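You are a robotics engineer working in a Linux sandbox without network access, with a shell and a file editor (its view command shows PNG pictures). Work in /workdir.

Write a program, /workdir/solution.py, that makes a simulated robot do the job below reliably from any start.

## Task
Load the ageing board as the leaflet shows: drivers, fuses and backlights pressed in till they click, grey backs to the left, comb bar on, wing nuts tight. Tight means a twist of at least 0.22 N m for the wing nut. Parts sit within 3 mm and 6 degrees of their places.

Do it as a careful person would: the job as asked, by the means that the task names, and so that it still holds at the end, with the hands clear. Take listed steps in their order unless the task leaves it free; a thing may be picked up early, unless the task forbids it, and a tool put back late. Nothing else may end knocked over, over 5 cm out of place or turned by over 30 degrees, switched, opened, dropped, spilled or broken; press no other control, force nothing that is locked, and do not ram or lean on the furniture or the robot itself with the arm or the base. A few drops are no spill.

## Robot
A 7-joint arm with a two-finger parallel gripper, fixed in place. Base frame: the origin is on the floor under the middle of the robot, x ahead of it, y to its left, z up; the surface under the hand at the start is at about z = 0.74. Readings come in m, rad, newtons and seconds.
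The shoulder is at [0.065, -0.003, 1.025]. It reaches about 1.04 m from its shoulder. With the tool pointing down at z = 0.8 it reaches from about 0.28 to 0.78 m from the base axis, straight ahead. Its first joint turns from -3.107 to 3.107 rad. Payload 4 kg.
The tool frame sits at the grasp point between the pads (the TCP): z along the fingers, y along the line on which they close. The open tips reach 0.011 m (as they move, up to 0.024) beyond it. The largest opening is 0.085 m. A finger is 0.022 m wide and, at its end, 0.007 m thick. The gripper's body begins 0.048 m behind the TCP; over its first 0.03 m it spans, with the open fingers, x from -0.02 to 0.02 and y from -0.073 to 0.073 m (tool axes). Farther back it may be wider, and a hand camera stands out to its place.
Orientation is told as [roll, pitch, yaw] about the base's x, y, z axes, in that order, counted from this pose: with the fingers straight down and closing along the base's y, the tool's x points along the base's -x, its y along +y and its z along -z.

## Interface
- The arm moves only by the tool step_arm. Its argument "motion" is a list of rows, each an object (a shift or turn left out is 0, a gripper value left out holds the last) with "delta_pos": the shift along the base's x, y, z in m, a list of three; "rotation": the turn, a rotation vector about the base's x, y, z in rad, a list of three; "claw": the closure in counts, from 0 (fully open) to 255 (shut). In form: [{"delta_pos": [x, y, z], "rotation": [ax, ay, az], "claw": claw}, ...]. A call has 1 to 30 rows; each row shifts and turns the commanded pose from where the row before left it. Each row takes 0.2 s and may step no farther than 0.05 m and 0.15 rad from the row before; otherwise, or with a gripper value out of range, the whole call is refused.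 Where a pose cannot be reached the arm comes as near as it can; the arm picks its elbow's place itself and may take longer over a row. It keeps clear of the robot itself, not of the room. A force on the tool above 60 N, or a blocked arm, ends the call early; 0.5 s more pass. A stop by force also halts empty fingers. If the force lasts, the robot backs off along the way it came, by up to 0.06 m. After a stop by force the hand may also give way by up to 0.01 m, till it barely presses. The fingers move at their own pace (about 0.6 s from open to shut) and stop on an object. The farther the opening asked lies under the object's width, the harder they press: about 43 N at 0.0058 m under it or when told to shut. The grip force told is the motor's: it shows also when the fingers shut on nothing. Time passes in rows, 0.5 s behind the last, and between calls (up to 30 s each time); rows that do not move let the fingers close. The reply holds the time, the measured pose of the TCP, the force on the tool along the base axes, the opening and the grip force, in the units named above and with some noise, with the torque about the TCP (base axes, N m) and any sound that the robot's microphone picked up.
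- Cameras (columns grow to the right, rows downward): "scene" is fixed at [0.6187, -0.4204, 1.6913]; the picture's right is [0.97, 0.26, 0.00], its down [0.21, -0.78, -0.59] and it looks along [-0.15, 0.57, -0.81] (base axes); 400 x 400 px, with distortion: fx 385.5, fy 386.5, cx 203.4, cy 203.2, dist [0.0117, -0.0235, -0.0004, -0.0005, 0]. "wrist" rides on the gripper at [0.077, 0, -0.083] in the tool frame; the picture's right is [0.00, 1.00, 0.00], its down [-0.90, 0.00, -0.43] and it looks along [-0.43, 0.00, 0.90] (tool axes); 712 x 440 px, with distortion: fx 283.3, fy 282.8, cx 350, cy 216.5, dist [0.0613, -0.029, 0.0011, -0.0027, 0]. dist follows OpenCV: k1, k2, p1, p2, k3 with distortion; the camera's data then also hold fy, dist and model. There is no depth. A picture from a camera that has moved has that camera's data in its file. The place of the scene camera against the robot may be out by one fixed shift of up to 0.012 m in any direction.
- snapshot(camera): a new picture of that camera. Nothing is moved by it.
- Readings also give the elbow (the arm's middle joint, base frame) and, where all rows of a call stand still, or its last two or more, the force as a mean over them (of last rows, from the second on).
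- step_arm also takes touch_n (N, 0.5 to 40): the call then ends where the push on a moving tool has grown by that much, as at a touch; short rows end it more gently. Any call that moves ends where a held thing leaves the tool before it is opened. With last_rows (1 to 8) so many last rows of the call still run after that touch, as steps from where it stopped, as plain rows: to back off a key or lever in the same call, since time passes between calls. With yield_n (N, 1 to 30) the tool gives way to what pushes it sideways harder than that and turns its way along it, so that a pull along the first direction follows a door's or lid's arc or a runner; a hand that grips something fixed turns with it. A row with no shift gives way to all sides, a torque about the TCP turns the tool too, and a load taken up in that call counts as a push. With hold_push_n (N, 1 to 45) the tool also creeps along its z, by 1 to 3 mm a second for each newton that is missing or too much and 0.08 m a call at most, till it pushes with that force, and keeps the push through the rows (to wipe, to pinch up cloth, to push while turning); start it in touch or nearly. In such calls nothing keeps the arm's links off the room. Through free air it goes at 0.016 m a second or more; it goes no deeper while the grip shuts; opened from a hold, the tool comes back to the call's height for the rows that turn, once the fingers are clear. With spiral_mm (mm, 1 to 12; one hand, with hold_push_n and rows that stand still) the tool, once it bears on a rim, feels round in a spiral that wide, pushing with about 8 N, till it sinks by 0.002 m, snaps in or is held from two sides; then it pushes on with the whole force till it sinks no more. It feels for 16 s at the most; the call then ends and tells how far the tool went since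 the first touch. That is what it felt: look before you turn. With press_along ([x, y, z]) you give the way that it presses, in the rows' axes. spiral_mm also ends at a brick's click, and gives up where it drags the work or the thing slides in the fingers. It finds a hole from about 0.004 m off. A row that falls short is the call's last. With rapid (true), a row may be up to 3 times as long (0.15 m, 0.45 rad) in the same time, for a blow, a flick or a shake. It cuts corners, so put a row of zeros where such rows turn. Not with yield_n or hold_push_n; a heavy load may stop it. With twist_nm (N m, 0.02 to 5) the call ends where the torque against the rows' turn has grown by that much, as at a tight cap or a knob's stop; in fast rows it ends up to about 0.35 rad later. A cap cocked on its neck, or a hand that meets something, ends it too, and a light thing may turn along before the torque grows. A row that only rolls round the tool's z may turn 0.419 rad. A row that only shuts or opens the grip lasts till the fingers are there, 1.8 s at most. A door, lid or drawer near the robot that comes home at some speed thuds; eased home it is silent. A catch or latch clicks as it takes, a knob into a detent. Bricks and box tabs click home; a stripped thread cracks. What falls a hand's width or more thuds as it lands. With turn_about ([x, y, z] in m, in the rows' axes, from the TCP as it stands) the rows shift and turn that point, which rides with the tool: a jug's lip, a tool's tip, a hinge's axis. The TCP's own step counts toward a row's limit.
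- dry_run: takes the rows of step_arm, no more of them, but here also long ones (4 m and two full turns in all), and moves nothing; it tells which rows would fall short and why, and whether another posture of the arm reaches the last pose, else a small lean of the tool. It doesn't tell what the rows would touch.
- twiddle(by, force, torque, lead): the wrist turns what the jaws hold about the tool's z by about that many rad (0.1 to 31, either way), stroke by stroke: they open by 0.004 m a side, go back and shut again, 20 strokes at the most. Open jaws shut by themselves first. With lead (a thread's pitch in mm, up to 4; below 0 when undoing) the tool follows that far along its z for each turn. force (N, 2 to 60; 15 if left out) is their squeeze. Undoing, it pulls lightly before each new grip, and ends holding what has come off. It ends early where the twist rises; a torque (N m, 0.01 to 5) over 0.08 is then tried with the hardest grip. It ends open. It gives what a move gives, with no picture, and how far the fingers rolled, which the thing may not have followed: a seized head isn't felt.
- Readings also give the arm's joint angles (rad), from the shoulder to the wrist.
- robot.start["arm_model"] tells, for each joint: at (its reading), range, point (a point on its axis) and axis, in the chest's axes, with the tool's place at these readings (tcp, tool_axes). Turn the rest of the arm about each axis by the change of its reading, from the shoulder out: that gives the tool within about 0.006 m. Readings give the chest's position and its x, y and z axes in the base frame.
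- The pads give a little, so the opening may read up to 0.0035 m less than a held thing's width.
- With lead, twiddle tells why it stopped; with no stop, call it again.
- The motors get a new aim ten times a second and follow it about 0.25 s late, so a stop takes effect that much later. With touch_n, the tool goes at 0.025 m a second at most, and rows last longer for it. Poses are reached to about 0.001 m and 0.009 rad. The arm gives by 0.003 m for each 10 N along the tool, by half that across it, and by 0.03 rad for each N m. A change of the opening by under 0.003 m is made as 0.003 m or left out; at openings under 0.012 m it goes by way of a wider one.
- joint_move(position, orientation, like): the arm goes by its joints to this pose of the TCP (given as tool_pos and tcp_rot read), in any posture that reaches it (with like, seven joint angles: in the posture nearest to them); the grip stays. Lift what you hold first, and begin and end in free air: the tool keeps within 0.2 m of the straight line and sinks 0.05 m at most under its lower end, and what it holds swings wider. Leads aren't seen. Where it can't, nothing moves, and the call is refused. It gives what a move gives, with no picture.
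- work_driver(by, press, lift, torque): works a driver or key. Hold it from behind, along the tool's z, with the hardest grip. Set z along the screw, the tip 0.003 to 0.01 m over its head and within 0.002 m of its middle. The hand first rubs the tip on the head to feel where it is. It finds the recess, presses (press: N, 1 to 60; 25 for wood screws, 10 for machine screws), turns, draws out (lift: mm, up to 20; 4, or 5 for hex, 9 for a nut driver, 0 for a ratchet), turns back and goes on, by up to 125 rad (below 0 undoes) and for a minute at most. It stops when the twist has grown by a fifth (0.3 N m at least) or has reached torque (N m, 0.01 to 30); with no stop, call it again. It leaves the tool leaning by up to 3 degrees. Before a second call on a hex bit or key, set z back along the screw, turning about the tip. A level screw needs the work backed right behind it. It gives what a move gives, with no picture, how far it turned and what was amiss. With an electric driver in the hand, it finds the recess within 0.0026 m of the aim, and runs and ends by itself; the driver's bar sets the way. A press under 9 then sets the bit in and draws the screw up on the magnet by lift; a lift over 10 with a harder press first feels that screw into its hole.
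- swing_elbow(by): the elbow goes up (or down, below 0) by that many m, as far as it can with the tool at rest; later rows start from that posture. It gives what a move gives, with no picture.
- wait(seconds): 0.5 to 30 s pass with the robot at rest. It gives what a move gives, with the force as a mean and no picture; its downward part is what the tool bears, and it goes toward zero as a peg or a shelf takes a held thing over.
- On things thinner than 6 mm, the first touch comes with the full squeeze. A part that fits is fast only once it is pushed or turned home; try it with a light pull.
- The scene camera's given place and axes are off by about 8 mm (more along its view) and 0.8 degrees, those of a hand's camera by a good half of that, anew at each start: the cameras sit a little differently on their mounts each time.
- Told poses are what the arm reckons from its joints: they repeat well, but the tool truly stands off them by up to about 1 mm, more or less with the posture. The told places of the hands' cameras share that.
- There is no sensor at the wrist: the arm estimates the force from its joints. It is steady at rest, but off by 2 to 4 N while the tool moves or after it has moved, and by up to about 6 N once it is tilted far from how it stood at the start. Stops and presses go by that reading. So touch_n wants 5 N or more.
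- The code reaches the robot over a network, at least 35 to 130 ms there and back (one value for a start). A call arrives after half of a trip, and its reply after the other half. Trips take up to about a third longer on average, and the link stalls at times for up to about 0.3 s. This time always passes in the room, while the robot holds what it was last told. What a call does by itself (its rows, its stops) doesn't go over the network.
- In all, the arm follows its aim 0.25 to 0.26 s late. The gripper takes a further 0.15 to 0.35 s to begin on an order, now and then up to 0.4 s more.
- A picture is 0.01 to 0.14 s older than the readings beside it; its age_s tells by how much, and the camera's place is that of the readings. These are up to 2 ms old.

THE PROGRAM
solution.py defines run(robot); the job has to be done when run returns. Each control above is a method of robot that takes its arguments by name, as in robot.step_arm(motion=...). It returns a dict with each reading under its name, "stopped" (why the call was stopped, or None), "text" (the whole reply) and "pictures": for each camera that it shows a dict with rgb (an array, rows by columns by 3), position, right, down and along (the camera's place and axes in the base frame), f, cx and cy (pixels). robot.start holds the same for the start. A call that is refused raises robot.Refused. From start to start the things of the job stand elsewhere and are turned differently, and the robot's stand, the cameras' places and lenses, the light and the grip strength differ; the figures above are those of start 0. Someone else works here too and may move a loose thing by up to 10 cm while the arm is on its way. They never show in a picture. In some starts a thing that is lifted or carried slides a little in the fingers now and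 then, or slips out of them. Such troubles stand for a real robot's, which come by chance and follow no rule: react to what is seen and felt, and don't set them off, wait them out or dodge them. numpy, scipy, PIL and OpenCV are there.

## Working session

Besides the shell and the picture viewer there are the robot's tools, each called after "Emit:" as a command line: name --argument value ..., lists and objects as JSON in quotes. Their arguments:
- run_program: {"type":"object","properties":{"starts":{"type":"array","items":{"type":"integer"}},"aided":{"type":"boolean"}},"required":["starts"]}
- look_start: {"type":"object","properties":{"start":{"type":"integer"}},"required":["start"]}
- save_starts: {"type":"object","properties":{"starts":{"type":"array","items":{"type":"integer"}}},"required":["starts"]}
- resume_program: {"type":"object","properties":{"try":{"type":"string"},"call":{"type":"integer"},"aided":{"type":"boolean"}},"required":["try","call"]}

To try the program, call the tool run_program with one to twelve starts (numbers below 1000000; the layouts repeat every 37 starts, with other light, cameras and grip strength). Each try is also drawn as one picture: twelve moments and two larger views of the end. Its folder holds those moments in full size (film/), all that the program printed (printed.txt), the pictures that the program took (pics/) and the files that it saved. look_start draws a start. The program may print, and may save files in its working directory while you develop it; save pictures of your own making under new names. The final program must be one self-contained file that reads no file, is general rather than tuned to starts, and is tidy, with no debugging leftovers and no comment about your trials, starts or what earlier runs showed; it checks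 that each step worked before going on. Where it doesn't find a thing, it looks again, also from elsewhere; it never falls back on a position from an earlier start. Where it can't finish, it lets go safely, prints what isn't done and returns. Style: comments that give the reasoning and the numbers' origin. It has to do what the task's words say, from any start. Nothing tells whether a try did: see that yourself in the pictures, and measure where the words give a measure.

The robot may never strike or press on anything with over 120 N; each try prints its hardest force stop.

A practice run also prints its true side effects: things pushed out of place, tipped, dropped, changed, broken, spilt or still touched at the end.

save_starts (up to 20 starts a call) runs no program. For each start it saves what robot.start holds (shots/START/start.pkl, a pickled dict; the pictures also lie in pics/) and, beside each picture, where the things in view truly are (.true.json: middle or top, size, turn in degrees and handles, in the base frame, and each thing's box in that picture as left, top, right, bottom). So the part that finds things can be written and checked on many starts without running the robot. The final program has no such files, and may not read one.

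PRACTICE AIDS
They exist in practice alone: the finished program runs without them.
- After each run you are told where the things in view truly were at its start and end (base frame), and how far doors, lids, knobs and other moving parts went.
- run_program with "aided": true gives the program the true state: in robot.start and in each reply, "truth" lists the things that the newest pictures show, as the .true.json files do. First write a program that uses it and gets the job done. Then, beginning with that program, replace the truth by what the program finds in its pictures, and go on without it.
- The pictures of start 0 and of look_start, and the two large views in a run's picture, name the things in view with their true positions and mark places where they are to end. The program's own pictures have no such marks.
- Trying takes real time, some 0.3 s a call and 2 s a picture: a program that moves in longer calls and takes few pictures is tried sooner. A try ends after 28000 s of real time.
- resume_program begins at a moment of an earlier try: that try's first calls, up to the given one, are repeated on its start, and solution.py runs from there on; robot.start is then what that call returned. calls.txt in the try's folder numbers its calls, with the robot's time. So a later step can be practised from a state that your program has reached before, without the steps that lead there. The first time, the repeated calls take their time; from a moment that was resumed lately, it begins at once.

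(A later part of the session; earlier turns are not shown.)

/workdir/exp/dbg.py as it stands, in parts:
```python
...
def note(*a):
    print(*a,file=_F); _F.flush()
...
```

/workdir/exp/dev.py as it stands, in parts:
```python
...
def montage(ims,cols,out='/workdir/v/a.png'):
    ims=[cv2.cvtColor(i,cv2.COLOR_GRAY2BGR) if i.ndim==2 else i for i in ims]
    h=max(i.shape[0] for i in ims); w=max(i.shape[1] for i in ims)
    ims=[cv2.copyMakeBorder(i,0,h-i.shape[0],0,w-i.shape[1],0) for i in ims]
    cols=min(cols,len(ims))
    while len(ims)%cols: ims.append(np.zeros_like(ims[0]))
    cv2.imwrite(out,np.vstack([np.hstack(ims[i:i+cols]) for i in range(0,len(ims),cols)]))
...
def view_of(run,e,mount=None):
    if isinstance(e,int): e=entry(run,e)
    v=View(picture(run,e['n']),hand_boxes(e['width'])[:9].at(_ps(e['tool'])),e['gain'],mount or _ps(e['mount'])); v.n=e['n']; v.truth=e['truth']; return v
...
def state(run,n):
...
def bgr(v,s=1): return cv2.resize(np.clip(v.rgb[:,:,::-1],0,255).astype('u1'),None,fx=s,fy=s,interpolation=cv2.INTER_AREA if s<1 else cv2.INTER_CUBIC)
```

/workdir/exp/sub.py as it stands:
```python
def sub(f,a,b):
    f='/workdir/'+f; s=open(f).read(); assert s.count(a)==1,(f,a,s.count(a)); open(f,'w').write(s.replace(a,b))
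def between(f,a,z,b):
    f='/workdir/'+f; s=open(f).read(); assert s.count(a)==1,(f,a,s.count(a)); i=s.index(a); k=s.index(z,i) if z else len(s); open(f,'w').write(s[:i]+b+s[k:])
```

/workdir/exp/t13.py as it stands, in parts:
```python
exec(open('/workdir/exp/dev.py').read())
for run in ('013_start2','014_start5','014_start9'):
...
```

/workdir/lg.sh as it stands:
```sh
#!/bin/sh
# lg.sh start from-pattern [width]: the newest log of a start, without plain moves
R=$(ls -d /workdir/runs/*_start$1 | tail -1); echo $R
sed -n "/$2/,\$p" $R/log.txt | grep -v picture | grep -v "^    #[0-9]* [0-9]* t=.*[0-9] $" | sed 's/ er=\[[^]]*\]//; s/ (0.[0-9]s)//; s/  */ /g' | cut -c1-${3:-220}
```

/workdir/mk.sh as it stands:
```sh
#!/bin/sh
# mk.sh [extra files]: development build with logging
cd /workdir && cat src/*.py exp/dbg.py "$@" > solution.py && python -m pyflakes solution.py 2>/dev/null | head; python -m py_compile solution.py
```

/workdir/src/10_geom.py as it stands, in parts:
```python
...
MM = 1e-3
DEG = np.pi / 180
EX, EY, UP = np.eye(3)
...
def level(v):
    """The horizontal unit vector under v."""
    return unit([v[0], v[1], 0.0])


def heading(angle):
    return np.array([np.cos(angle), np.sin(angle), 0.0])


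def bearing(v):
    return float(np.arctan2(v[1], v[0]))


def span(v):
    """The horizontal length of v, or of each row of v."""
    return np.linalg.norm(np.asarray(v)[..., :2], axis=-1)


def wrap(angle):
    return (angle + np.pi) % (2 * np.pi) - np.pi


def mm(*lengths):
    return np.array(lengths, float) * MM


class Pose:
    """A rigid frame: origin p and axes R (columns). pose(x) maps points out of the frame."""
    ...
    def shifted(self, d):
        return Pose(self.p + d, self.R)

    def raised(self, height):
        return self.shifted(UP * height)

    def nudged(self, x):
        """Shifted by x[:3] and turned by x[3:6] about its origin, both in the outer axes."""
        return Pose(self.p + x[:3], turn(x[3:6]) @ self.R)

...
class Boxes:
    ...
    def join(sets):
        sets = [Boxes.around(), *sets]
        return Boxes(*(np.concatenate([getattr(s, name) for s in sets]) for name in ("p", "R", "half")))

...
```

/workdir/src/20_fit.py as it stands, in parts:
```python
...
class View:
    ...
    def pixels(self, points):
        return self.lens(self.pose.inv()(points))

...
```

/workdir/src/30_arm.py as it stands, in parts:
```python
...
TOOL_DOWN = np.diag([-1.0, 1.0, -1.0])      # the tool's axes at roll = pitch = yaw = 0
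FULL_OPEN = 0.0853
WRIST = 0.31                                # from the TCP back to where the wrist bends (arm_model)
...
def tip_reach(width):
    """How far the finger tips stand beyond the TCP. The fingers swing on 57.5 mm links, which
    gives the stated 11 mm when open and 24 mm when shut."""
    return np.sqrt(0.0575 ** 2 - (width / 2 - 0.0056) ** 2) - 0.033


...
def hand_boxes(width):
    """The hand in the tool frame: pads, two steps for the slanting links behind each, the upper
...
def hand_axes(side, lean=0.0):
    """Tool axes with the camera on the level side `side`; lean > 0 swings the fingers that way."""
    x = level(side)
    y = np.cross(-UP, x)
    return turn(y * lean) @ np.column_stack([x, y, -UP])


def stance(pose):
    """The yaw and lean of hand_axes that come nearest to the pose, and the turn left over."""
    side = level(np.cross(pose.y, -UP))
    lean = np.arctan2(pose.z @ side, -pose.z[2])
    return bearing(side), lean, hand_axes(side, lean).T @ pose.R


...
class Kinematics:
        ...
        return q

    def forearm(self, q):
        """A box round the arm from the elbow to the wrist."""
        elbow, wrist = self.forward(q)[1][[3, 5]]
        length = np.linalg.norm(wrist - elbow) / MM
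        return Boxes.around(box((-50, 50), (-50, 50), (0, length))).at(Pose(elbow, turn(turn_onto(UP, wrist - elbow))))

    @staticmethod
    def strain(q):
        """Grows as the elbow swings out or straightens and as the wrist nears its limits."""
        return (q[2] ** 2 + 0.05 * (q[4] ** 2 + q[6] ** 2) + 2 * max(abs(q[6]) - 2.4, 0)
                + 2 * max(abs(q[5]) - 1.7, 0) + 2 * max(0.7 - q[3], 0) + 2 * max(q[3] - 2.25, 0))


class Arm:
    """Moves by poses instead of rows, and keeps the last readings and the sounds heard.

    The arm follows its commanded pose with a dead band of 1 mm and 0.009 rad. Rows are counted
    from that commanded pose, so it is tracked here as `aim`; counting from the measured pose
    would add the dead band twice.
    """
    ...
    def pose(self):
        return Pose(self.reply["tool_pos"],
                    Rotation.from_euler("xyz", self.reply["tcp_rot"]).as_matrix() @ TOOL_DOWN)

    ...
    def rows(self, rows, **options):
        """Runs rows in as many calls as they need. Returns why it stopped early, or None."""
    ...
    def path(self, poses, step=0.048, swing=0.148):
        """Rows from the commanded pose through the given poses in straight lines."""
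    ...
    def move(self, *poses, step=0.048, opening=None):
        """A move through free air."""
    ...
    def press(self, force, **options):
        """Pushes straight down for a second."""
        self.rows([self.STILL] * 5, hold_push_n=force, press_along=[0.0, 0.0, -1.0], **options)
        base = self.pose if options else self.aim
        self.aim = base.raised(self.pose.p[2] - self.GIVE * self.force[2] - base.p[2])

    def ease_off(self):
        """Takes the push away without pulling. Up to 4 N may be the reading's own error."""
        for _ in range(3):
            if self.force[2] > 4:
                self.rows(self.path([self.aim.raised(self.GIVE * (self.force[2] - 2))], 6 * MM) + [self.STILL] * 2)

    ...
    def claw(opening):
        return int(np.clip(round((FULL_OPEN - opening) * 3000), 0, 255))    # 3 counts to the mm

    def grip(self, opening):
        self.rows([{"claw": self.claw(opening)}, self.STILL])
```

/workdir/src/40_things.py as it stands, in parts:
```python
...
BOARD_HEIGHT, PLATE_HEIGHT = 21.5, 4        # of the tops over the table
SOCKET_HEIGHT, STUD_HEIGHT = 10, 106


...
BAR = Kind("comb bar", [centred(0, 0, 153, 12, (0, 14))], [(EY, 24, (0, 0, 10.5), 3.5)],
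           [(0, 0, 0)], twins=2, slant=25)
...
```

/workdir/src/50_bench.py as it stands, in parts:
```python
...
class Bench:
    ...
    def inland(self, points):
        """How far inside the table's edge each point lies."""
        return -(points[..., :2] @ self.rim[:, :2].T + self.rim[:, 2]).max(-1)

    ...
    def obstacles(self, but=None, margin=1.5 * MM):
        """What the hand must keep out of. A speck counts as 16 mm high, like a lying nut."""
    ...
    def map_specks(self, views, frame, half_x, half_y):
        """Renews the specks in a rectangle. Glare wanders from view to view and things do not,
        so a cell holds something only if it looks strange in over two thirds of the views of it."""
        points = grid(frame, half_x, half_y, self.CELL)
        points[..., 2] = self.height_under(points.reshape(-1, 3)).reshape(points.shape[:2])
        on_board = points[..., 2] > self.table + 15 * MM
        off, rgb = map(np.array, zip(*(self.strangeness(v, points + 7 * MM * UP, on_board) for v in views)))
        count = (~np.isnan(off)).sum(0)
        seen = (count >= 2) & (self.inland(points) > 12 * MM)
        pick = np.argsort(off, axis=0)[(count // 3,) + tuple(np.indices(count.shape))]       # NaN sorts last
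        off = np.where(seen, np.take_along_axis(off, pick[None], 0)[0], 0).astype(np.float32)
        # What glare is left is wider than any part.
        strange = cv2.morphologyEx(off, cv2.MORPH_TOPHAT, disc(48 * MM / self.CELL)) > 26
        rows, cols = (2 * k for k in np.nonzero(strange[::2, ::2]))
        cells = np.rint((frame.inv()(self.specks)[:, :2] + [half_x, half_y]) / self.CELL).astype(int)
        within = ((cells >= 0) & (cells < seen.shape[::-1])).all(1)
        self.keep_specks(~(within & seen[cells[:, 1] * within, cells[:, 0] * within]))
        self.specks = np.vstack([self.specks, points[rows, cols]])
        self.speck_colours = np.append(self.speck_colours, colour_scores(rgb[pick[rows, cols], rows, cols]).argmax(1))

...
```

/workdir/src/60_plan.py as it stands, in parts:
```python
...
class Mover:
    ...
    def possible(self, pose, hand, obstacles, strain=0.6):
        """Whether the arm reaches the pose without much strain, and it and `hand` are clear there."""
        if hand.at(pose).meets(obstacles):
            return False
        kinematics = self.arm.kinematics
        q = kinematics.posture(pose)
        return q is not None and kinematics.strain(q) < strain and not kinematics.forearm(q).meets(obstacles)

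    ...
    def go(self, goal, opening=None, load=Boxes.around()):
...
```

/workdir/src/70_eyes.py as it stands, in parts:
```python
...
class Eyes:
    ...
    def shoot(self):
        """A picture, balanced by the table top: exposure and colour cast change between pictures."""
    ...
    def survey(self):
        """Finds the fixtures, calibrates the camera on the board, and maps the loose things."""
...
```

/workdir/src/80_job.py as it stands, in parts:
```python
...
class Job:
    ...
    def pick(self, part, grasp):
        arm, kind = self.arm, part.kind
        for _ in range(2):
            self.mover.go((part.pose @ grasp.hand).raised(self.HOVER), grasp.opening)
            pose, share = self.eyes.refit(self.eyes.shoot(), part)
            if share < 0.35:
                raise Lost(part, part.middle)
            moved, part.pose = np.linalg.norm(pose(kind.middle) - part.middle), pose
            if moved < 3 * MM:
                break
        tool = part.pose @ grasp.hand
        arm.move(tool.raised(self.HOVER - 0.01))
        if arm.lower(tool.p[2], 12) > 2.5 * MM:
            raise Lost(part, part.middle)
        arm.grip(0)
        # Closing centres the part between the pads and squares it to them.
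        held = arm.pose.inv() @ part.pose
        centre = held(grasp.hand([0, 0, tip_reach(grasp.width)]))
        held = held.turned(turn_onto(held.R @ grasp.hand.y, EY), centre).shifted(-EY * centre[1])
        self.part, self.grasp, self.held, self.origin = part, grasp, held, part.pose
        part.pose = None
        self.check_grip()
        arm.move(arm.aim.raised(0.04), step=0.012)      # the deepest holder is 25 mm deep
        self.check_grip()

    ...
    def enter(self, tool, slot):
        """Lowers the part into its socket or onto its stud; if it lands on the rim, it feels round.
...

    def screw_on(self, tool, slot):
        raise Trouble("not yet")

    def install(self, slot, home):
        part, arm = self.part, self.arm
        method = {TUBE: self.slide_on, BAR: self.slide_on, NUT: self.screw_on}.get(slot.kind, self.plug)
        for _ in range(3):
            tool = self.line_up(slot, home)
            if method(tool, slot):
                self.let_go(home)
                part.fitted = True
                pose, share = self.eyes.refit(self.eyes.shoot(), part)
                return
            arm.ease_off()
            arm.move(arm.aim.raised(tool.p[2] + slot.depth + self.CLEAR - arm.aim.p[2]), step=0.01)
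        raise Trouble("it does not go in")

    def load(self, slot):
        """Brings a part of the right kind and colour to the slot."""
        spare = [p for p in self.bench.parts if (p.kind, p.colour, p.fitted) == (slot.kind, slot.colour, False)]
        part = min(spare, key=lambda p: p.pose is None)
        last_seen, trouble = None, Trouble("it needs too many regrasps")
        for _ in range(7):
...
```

```bash
cd /workdir; ./lg.sh 2 '== left sp' 260 | head -150
```

```text
/workdir/runs/019_start2
== left spacer tube
 plan spacer tube w=18 open=28 pick yaw -0 lean 0 -> HOME yaw -10 lean 0 at [509. 89. 761.] tilt 0 hand [ 0. 0. 88.4]
 refit #44 spacer tube share 0.88 moved [1.3 1.3 0.1] rot [-0. 0. -0.1] TRUTH silver sp d=[-1.2 0.8 -0.7] tilt 0/0 yaw -90.0
 #46 7{'touch_n': 12} t=87 p=[ 553.2 -315.3 832.7] e=[-0. 0.4 -0.4] F=[-0.9 -1.1 2.7] Tz=0.13 w=28.0 
 in_hand #52 foot d(tool)=[ 0.4 -0.7 -0.2] rot [0.2 0.3 0. ] shares [0.59 0.42] TRUTH silver sp d=[-1.5 -0.4 -1.3] tilt 1/1 yaw -67.0
 board_near #52 d=[-0. 1. 0.7]
 line_up tool home [509.2 89.7 849.8]
 #54 29{'touch_n': 7} t=102 p=[509.6 90.1 936.1] e=[ 0.4 0.4 90.3] F=[-0.4 -0.6 0.6] Tz=0.09 w=16.5 ['touch']
 #55 5{'hold_push_n': 10, 'spiral_mm': 3} t=112 p=[509.9 89.8 856.2] e=[ 0.7 0.1 -79.9] F=[ 0. -0.69 2.04] Tz=0.08 w=16.5 ['the tool went since the first touch: [0.0002, -0.0002, -0.0799]']
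 #56 3{'touch_n': 7} t=114 p=[509.9 89.6 850.2] e=[ 0. -0.2 4.4] F=[-0.3 -0.2 1.1] Tz=0.14 w=16.5 ['touch']
 seat left spacer tube True d=[ 0.7 -0.1 0.4]
 refit #59 spacer tube share 0.69 moved [-0.4 1.5 0.1] rot [-0. -0. 0.] TRUTH silver sp d=[-2. -0.6 0.5] tilt 0/0 yaw -67.0
== right spacer tube
 plan spacer tube w=18 open=28 pick yaw 5 lean 0 -> HOME yaw -10 lean 0 at [ 508. -191. 761.] tilt 0 hand [ 0. 0. 88.4]
 refit #63 spacer tube share 0.94 moved [1.5 1.1 0. ] rot [-0. 0. -0.1] TRUTH silver sp d=[-1.1 1. -0.7] tilt 0/0 yaw -90.0
 #65 7{'touch_n': 12} t=129 p=[ 553.3 -395.9 832.5] e=[ 0.1 0. -0.6] F=[-0.1 -0.8 2.5] Tz=0.19 w=27.7 
 in_hand #71 foot d(tool)=[-0.2 -0.6 -0.8] rot [-0.2 0.3 0. ] shares [0.81 0.86] TRUTH silver sp d=[-2.2 1. -1. ] tilt 1/0 yaw -96.0
 board_near #71 d=[ 0.5 0.2 -0.1]
 line_up tool home [ 509. -191.8 849.4]
 #73 29{'touch_n': 7} t=146 p=[ 509.5 -192.1 851.2] e=[ 0.6 -0.3 5.8] F=[-0.3 -1.1 1.7] Tz=0.19 w=16.8 ['touch']
 seat right spacer tube True d=[ 0.5 -0.3 1.8]
 refit #76 spacer tube share 0.88 moved [ 0.7 0.3 -0. ] rot [-0. 0. -0.1] TRUTH silver sp d=[-1.1 0.6 0.7] tilt 0/0 yaw -96.0
== comb bar
 examine for blue comb bar at [ 326. -115. 740.]
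 match #80 blue comb bar n=538 score 0.94 [ 329.2 -121.9 740.1] [92.3 0.3 -0.2] TRUTH blue comb d=[-1.1 -0.1 -0.1] tilt 0/0 yaw 92.0
 plan comb bar w=24 open=34 pick yaw -67 lean -10 -> HOME yaw -84 lean -10 at [509. -51. 843.] tilt 0 hand [-0.4 -0. 32.7]
 refit #86 comb bar share 1.00 moved [-0.2 -0.1 0.2] rot [ 0.2 0. -0.1] TRUTH blue comb d=[-1. -0. -0.2] tilt 0/0 yaw 92.0
 #88 7{'touch_n': 12} t=168 p=[ 329.1 -122.8 772.7] e=[ 0.3 -0.5 -0.2] F=[-0.2 -0.4 1.7] Tz=0.11 w=33.6 
 in_hand #94 foot d(tool)=[-0.2 -0.7 -1.5] rot [ 0. 0.5 -0. ] shares [0.89 0.91] TRUTH blue comb d=[-2.4 -0.4 -2.3] tilt 0/0 yaw 90.0
 board_near #94 d=[ 0.6 -0.3 0.2]
 line_up tool home [508.7 -52.3 874.6]
 #96 9{'touch_n': 7} t=180 p=[509.5 -52.3 900.5] e=[ 0.7 0. 29.9] F=[ 0.2 -1.9 1.4] Tz=0.1 w=24.1 ['touch']
 #97 5{'hold_push_n': 10, 'spiral_mm': 3} t=185 p=[507. -52.3 890.3] e=[ -1.8 0. -10.2] F=[-0.26 -2.05 6.32] Tz=0.13 w=24.1 ['the tool went since the first touch: [-0.0026, 0.0001, -0.01]', 'stopped in row 5: it sank and bears again, or is held from two sides;
 #98 5{'touch_n': 7} t=186 p=[507. -52.3 890.3] e=[ 0. 0. 19.7] F=[-0.1 0. 1.7] Tz=0.1 w=24.1 ['touch']
 #99 5{'hold_push_n': 10, 'spiral_mm': 3} t=194 p=[509.2 -51.1 877.6] e=[ 2.2 1.2 -12.7] F=[-0.25 -0.97 6.96] Tz=0.1 w=24.1 ['the tool went since the first touch: [0.0023, 0.0013, -0.0129]', 'stopped in row 5: it sank and bears again, or is held from two sides
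 #100 1{'touch_n': 7} t=195 p=[509. -50.8 876.2] e=[-0.2 0.3 5.6] F=[-1. 0.1 4.5] Tz=0.05 w=24.1 
 seat comb bar True d=[0.3 1.5 1.6]
 [[[0.508, -0.05, 0.851], 90.0, 0, [0.844, 0.858]]] -0.997 [-0.29, 0.02, 0.05]
 #102 28{'hold_push_n': 5} t=202 p=[509.2 -51.2 875.8] e=[ 0. -0.1 5.2] F=[-1.8 -1.8 4. ] Tz=0.01 w=24.1 
 [[[0.508, -0.05, 0.851], 90.0, 0, [0.844, 0.858]]] -0.981 [0.23, 0.08, 0.01]
 #104 5{'hold_push_n': 10} t=203 p=[509.4 -51.2 875.8] e=[ 0.2 -0.1 5.2] F=[-2.68 -1.39 8.15] Tz=0.0 w=24.1 
 [[[0.508, -0.05, 0.851], 90.0, 0, [0.844, 0.858]]] -0.983 [0.18, 0.18, 0.0]
 refit #109 comb bar share 1.00 moved [ 0.9 -0.3 0.4] rot [ 0.2 -0. 0.1] TRUTH blue comb d=[-1.8 1.2 0.2] tilt 0/0 yaw 90.0
== left wing nut
 examine for white wing nut at [ 403. -194. 740.]
 match #112 orange driver n=5 score 0.35 [ 426.5 -207.4 745.9] [-124.3 -0.6 87.7] TRUTH white dri d=[-8.2 6. 0.5] tilt 90/88 yaw -127.0
 match #112 white driver n=44 score 0.85 [ 418.7 -203. 747.4] [-127.5 -0.2 91.7] TRUTH white dri d=[-0.8 1. 0. ] tilt 90/92 yaw -127.0
 match #112 white wing nut n=44 score 0.24 [ 399.3 -202.9 745.9] [143.6 5.8 87.4] 
 examine for white wing nut at [ 309. -461. 740.]
 match #118 white wing nut n=31 score 0.66 [ 315.7 -450. 748.6] [-30.2 4.3 90.2] 
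 plan wing nut w=38 open=48 pick yaw -63 lean -40 -> stage yaw -92 lean 38 at [ 322. -519. 742.] tilt 12 hand [-0. 21.3 19.8] (3.2s)
 refit #124 wing nut share 0.50 moved [-0.3 -2.2 -0.2] rot [-0. -0.1 0.4] 
 #126 7{'touch_n': 12} t=238 p=[ 306.9 -469.6 769.4] e=[ 0. 0.4 -0.3] F=[-1.2 -1.7 3. ] Tz=0.15 w=47.3 
 in_hand #131 foot d(tool)=[ 0.3 -0.7 0. ] rot [ 0.1 0.3 -0.1] shares [0.46 0.58] 
 #133 8{'touch_n': 6} t=251 p=[ 336. -509.4 767.3] e=[ 0.1 -0.1 4.4] F=[ 0.6 -0.9 1.5] Tz=-0.12 w=37.5 ['touch']
 examine for white wing nut at [ 320. -520. 740.]
 match #137 white wing nut n=14 score 0.68 [ 320.8 -518.3 740.3] [126.5 -0.3 0.4] 
 plan wing nut w=38 open=48 pick yaw -85 lean 0 -> HOME yaw -10 lean -0 at [509. 89. 857.] tilt 0 hand [ 0. 0.1 28.5]
 refit #143 wing nut share 0.73 moved [-0. -1. 0.1] rot [ 0. -0. -0.] 
 #145 7{'touch_n': 12} t=270 p=[ 320.2 -519.6 767.9] e=[-0.6 -0.3 -1. ] F=[ 0.5 -0.4 1.6] Tz=0.08 w=47.9 
 in_hand #151 foot d(tool)=[-0.3 -0.9 0. ] rot [ 0.1 -0.3 0. ] shares [0.84 0.82] 
 board_near #151 d=[-0.3 1.1 0.8]
 line_up tool home [509.7 89.3 885.8]
 #153 3{'touch_n': 6} t=287 p=[510.1 89.7 893.2] e=[0.3 0.5 5.4] F=[ 0.3 -0.3 0.9] Tz=0.09 w=37.5 ['touch']
 [] -0.333 [0.08, 0.0, 0.09]
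 #155 5{'hold_push_n': 6} t=288 p=[510. 89.7 893.2] e=[0.2 0.5 0. ] F=[0.6 0.86 5.31] Tz=0.11 w=37.5 
 [] -0.332 [0.11, 0.07, 0.11]
 #157 twiddle{'by': 8, 'force': 15, 'torque': 0.35, 'lead': 1.25} t=324 p=[509.3 88.4 892.3] e=[-0.5 -0.8 1.5] F=[ 0.08 -0.47 0.34] Tz=0.0 w=55.2 ['fingers rolled: 7.994', 'strokes: 4']
, 0.8923]
tcp_rot: [0.012, -0.002, 1.424]
contact_force: [0.0, -0.3, 0.4]
mean force: [0.08, -0.47, 0.34]
wrist_torque: [0.2, 0.02, 0.0]
width: 0.0552
grasp_force: 0.1
joint angles: [0.538, 0.555, 0.527, 1.703, -0.33, 0.984, -1.606]
elbow: [0.256, 0.11, 1.3811]
chest position: [0.0002, -0.0002, 1.0249]
chest axes: [[1.0, 0.0, 0.0], [0.0, 1.0, 0.0], [0.0, 0.0, 1.0]]
fingers rolled: 7.994
strokes: 4
 [] -1.606 [0.2, 0.02, 0.0]
 #159 twiddle{'by': 8, 'force': 15, 'torque': 0.35, 'lead': 1.25} t=360 p=[509.8 89. 892.3] e=[0.5 0.6 0. ] F=[-0.23 -1.23 0.4 ] Tz=0.06 w=55.2 ['fingers rolled: 7.994', 'strokes: 4']
]
tcp_rot: [-0.005, 0.011, -0.297]
contact_force: [-0.3, -1.0, 0.5]
mean force: [-0.23, -1.23, 0.4]
wrist_torque: [0.18, -0.01, 0.06]
width: 0.0552
grasp_force: 0.1
joint angles: [0.803, 0.681, 0.983, 1.712, -0.623, 1.107, -3.061]
elbow: [0.2531, 0.188, 1.3481]
chest position: [0.0002, -0.0002, 1.0249]
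chest axes: [[1.0, 0.0, 0.0], [0.0, 1.0, 0.0], [0.0, 0.0, 1.0]]
fingers rolled: 7.994
strokes: 4
 [] -3.061 [0.18, -0.01, 0.06]
 #161 twiddle{'by': 8, 'force': 15, 'torque': 0.35, 'lead': 1.25} t=405 p=[509.8 88.9 892.4] e=[ 0. -0.1 0.1] F=[-0.63 -0.53 -0.21] Tz=0.03 w=55.2 ['fingers rolled: 7.994', 'strokes: 4']
24]
tcp_rot: [0.017, -0.004, 1.127]
contact_force: [-0.5, -0.7, -0.2]
mean force: [-0.63, -0.53, -0.21]
wrist_torque: [0.09, 0.1, 0.03]
width: 0.0552
grasp_force: 0.1
joint angles: [0.555, 0.562, 0.562, 1.702, -0.36, 0.995, -1.874]
elbow: [0.256, 0.114, 1.3789]
chest position: [0.0002, -0.0002, 1.0249]
chest axes: [[1.0, 0.0, 0.0], [0.0, 1.0, 0.0], [0.0, 0.0, 1.0]]
fingers rolled: 7.994
strokes: 4
 [] -1.874 [0.09, 0.1, 0.03]
 refit #165 wing nut share 0.32 moved [1. 0.9 0.1] rot [ 0. -0. 0.] 
== right wing nut
 examine for white wing nut at [391. 594. 740.]
 examine for white wing nut at [526. 595. 740.]
 examine for white wing nut at [ 406. -670. 740.]
 examine for white wing nut at [590. 595. 740.]
 examine for white wing nut at [283. 595. 740.]
 match #198 white wing nut n=9 score 0.25 [282. 597. 741.8] [-179.5 5.2 9.2] 
 examine for white wing nut at [ 397. -337. 745.]
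 match #207 white wing nut n=13 score 0.75 [ 398. -335.6 743.5] [-95.7 -0.2 -0.4] 
 plan wing nut w=38 open=48 pick yaw 34 lean -0 -> HOME yaw 20 lean 0 at [ 508. -191. 857.] tilt 0 hand [ 0. -0.1 30.9]
 refit #213 wing nut share 0.71 moved [0.1 1.4 0.1] rot [-0. -0.1 -0. ] 
 #215 7{'touch_n': 12} t=498 p=[ 397.8 -334.2 774.2] e=[-0.5 -0.1 -0.3] F=[-0.7 -2. 1.8] Tz=0.12 w=47.3 
 in_hand #221 foot d(tool)=[ 0. -1. -0.4] rot [0.1 0.1 0. ] shares [0.88 0.86] 
 board_near #221 d=[ 0.3 0.7 -0.1]
 line_up tool home [ 508.3 -191.1 887.8]
 #223 4{'touch_n': 6} t=510 p=[ 508.5 -190.7 896.1] e=[0.4 0.4 6.3] F=[-0.3 -0.8 2.7] Tz=0.13 w=38.1 ['touch']
 [] 0.258 [0.12, -0.13, 0.13]
 #225 5{'hold_push_n': 6} t=512 p=[ 508.5 -190.7 896.1] e=[0.4 0.4 0. ] F=[-1.24 -0.46 5.84] Tz=0.12 w=38.1 
 [] 0.258 [0.12, -0.1, 0.12]
 #227 7{'hold_push_n': 6, 'twist_nm': 0.4} t=514 p=[ 508.6 -190.8 896. ] e=[0.5 0.3 2.6] F=[-0.6 -0.1 5. ] Tz=0.04 w=38.1 
 [] -0.574 [0.13, -0.19, 0.04]
 #229 7{'hold_push_n': 6, 'twist_nm': 0.4} t=517 p=[ 508.8 -190.9 895.8] e=[0.7 0.2 2.4] F=[-1.3 0.6 6.5] Tz=0.16 w=38.1 
 [] -1.408 [0.25, -0.21, 0.16]
 #231 twiddle{'by': 25, 'force': 30, 'torque': 0.35, 'lead': 1.25} t=580 p=[ 508.6 -191.7 895.3] e=[-0.2 -0.8 -0.5] F=[-0.01 -0.43 0.33] Tz=0.02 w=55.2 ['fingers rolled: 14.661', 'strokes: 6']
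53]
tcp_rot: [0.01, -0.003, -0.921]
contact_force: [0.0, -0.4, 0.7]
mean force: [-0.01, -0.43, 0.33]
wrist_torque: [0.08, 0.13, 0.02]
width: 0.0552
grasp_force: 0.1
joint angles: [0.194, 0.745, 1.033, 1.627, -0.696, 1.169, -3.058]
elbow: [0.3451, 0.0469, 1.33]
chest position: [0.0002, -0.0002, 1.0249]
chest axes: [[1.0, 0.0, 0.0], [0.0, 1.0, 0.0], [0.0, 0.0, 1.0]]
fingers rolled: 14.661
```

```bash
cd /workdir && grep -E "^    #2(3[3-9]|40)" runs/019_start2/log.txt | cut -c1-260; cat > exp/t8.py <<'E'
exec(open('/workdir/exp/dev.py').read())
run='019_start2'
ims=[]
for n in (151,156,158,160,162,165,221,226,230,232,234,239):
    v=view_of(run,n); j=state(run,n)
    c=(v.pixels(j.bench.board(mm(-140 if n<200 else 140,18,108)))*3).astype(int)
    im=bgr(v,3)[c[1]-150:c[1]+150,c[0]-190:c[0]+190].copy(); cv2.putText(im,str(v.n),(5,20),0,.7,(0,255,255)); ims.append(im)
montage(ims,4)
E
python exp/t8.py
```

```text
    #233 twiddle{'by': 25, 'force': 30, 'torque': 0.35, 'lead': 1.25} t=641 p=[ 508.  -190.7  895.6] e=[-0.6  1.   0.3] er=[-0.6  0.1 -0.3] F=[-0.66 -0.98  0.02] Tz=0.11 w=56.0 ['fingers rolled: 12.566', 'strokes: 5']
    #234 picture
    #235 twiddle{'by': 25, 'force': 30, 'torque': 0.35, 'lead': 1.25} t=699 p=[ 507.8 -187.5  895.8] e=[-0.2  3.2  0.2] er=[ -1.8   0.4 117.8] F=[0.75 0.67 1.33] Tz=0.18 w=4.5 ['fingers rolled: 8.29', 'strokes: 4', 'stopped: the grip shut on nothing']
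    #236 picture
    #237 2 t=701 p=[ 507.8 -187.6  895.8] e=[ 0.  -0.1  0. ] er=[ 0.   0.  -0.3] F=[ 0.12 -0.77  0.97] Tz=0.03 w=47.3 
    #238 6 t=702 p=[ 507.7 -187.4  930.6] e=[-0.1  0.1 -0.2] er=[ 0.   0.  -0.3] F=[-0.34 -0.66 -0.47] Tz=-0.11 w=47.3 
    #239 picture
    #240 5 t=704 p=[ 507.7 -187.6  989.9] e=[-0.1 -0.1  0. ] er=[ 0.   0.  -0.2] F=[-0.86 -1.06 -0.09] Tz=-0.04 w=47.3 
```

View /workdir/v/a.png

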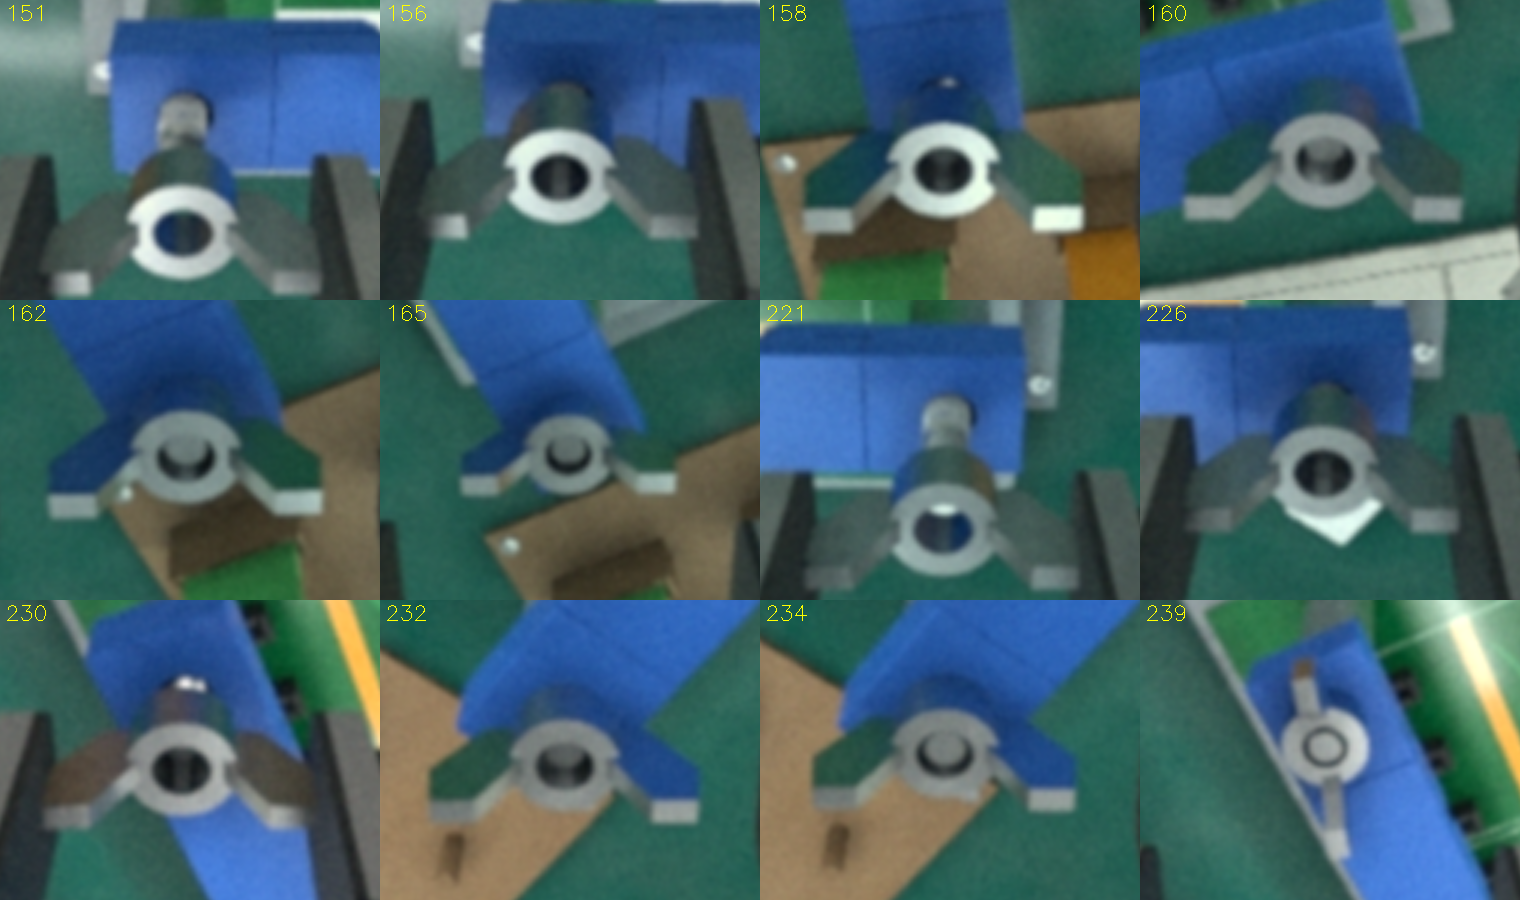

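```bash
cd /workdir
python - <<'E'
exec(open('/workdir/exp/sub.py').read())
sub('src/50_bench.py','(self.inland(points) > 12 * MM)','(self.inland(points) > 25 * MM)')
sub('src/80_job.py','''        for _ in range(2):
            self.mover.go((part.pose @ grasp.hand).raised(self.HOVER), grasp.opening)
''','''        for _ in range(2):
            hover = (part.pose @ grasp.hand).raised(self.HOVER)
            # The bar's place along its length shows only at an end, so the camera goes over one.
            aside = hover.shifted(level(hover.x) * 0.075).raised(0.02)
            if kind is BAR and self.mover.possible(aside, hand_boxes(grasp.opening), self.bench.obstacles()):
                hover = aside
            self.mover.go(hover, grasp.opening)
''')
sub('src/80_job.py','''        arm.move(tool.raised(self.HOVER - 0.01))
''','''        if span(tool.p - arm.aim.p) > 0.01:
            self.mover.go(tool.raised(self.HOVER))
        arm.move(tool.raised(self.HOVER - 0.01))
''')
between('src/80_job.py','    def screw_on','    def install','''    def screw_on(self, tool, slot):
        """Starts the nut on its thread, and runs it down in half turns till it is tight."""
        arm = self.arm
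        if not self.enter(tool, slot):
            return False
        seat = (tool @ self.held).p
        height = arm.pose.p[2] - tool.p[2]
        # The first turn is made as it is held, with a light push, as far as the wrist goes.
        arm.roll(-150 * DEG - wrap(stance(tool)[0] - bearing(seat)), hold_push_n=6, press_along=DOWN)
        arm.aim = arm.pose
        arm.ease_off()
        yaw = bearing(seat) - 150 * DEG
        for stroke in range(22):
            height = max(height - PITCH / 2, 0)
            start = Pose(seat + UP * (height + 3.5 * MM + tip_reach(16 * MM)), hand_axes(heading(bearing(seat) + 120 * DEG)))
            arm.rows([{"claw": arm.claw(48 * MM)}, arm.STILL] + arm.roll_rows(np.pi if stroke else 1.5 * np.pi, 0.4))
            arm.rows(arm.path([start]) + [arm.STILL, {"claw": 255}, arm.STILL])
            if arm.roll(-np.pi, twist_nm=0.2):
                return self.tighten()
        return False

''')
sub('src/30_arm.py','''    def ease_off(self):''','''    @staticmethod
    def roll_rows(angle, pace):
        n = int(abs(angle) / pace) + 1
        return [{"rotation": [0.0, 0.0, angle / n]}] * n

    def roll(self, angle, pace=0.14, **options):
        """Turns about the upright by `pace` rad a row. Returns why it stopped early, or None."""
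        stopped = self.rows(self.roll_rows(angle, pace), **options)
        if stopped:
            self.aim = Pose(self.aim.p, self.pose.R)
        return stopped

    def ease_off(self):''')
sub('src/30_arm.py','press_along=[0.0, 0.0, -1.0]','press_along=DOWN')
sub('src/30_arm.py','FULL_OPEN = 0.0853','DOWN = [0.0, 0.0, -1.0]\nFULL_OPEN = 0.0853')
sub('src/40_things.py','SOCKET_HEIGHT, STUD_HEIGHT = 10, 106','SOCKET_HEIGHT, STUD_HEIGHT = 10, 106\nPITCH = 1.25 * MM                           # of the studs\' M8 thread')
E
cat > exp/x1.py <<'E'
_steps=leaflet_steps
def leaflet_steps(z):
    s=_steps(z); return [s[k] for k in (6,9,14,15,16,17,18,19)]
def _work(self):
    self.eyes.survey(); self.undone=[]
    for slot in leaflet_steps(self.bench.zone_colours): self.load(slot)
Job.work=_work
def _nut(self,w='nut'):
    v=self.eyes.shoot(); note('   ',[[t[k] for k in ('centre','yaw','tilt','foot_top_z')] for t in v.truth if w in t['name']], self.arm.reply["joint angles"][6], self.arm.reply['wrist_torque'])
_so=Job.slide_on
def _slide(self,tool,slot):
    r=_so(self,tool,slot)
    if slot.kind is BAR:
        arm=self.arm; _nut(self,'comb')
        ps=[arm.aim.nudged(np.array([1.5*MM*np.sin(t),1.5*MM*np.sin(t*1.5),0,0,0,0.012*np.sin(t*2.5)])) for t in np.linspace(0,4*np.pi,29)[1:]]
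        arm.rows(arm.path(ps),hold_push_n=5,press_along=[0.,0.,-1.]); _nut(self,'comb')
        arm.press(10); _nut(self,'comb')
    return r
Job.slide_on=_slide
_K=[0]
def _tighten(self):
    arm=self.arm; _nut(self); _K[0]+=1; out=[]
    for k in range(30 if _K[0]==2 else 8):
        arm.rows([{'rotation':[0,0,-0.04]},arm.STILL,arm.STILL])
        out.append((round(stance(arm.pose)[0],3),arm.reply['wrist_torque'][2],round(arm.width*1e3,1)))
        if arm.reply['wrist_torque'][2]>(1.5 if _K[0]==2 else 0.6): break
    note(' '.join('%.3f:%.2f:%.1f'%o for o in out)); _nut(self)
    return True
Job.tighten=_tighten
E
./mk.sh exp/x1.py
```

```text
(no output)
```

Emit:
run_program --starts '[3]' --aided true

```text
start 3: the program ran to its end; ended at 615 s after 367 calls; force stops 0; side effects: none; picture: runs/020_start3/film.png
truly, at the start (base frame, m): blue comb bar middle [0.364, 0.146, 0.747], turned -49.0 degrees; silver spacer tube middle [0.754, 0.097, 0.785], turned -45.0 degrees; silver spacer tube middle [0.811, 0.04, 0.785], turned -45.0 degrees; white plug-in backlight middle [0.282, 0.453, 0.786], turned -45.0 degrees; white plug-in backlight middle [0.291, 0.551, 0.786], turned -45.0 degrees; white plug-in backlight middle [0.277, 0.353, 0.786], turned -45.0 degrees; green plug-in backlight middle [0.185, 0.445, 0.786], turned -45.0 degrees; green plug-in backlight middle [0.383, 0.459, 0.786], turned -45.0 degrees; green plug-in backlight middle [0.236, 0.499, 0.786], turned -45.0 degrees; orange plug-in backlight middle [0.337, 0.505, 0.786], turned -45.0 degrees; orange plug-in backlight middle [0.33, 0.406, 0.786], turned -45.0 degrees; orange plug-in backlight middle [0.231, 0.399, 0.786], turned -45.0 degrees; green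 driver block middle [0.77, -0.082, 0.75], turned 106.0 degrees; orange driver block middle [0.646, -0.135, 0.747], turned 59.0 degrees; white driver block middle [0.713, 0.206, 0.747], turned -147.0 degrees; purple fuse middle [0.668, 0.032, 0.757], turned -45.0 degrees
truly, at the end (base frame, m): blue comb bar middle [0.535, 0.253, 0.851], turned -45.0 degrees; silver spacer tube middle [0.437, 0.352, 0.803], turned -22.0 degrees; silver spacer tube middle [0.635, 0.154, 0.803], turned -82.0 degrees; white plug-in backlight middle [0.282, 0.453, 0.786], turned -45.0 degrees; white plug-in backlight middle [0.291, 0.551, 0.786], turned -45.0 degrees; white plug-in backlight middle [0.463, 0.327, 0.806], turned -45.0 degrees; green plug-in backlight middle [0.185, 0.445, 0.786], turned -45.0 degrees; green plug-in backlight middle [0.518, 0.272, 0.806], turned -45.0 degrees; green plug-in backlight middle [0.236, 0.499, 0.786], turned -45.0 degrees; orange plug-in backlight middle [0.337, 0.505, 0.786], turned -45.0 degrees; orange plug-in backlight middle [0.61, 0.18, 0.806], turned -45.0 degrees; orange plug-in backlight middle [0.231, 0.399, 0.786], turned -45.0 degrees; green driver block middle [0.77, -0.082, 0.75], turned 106.0 degrees; orange driver block middle [0.646, -0.135, 0.747], turned 59.0 degrees; white driver block middle [0.713, 0.206, 0.747], turned -147.0 degrees; purple fuse middle [0.668, 0.032, 0.757], turned -45.0 degrees
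The board is loaded.
```

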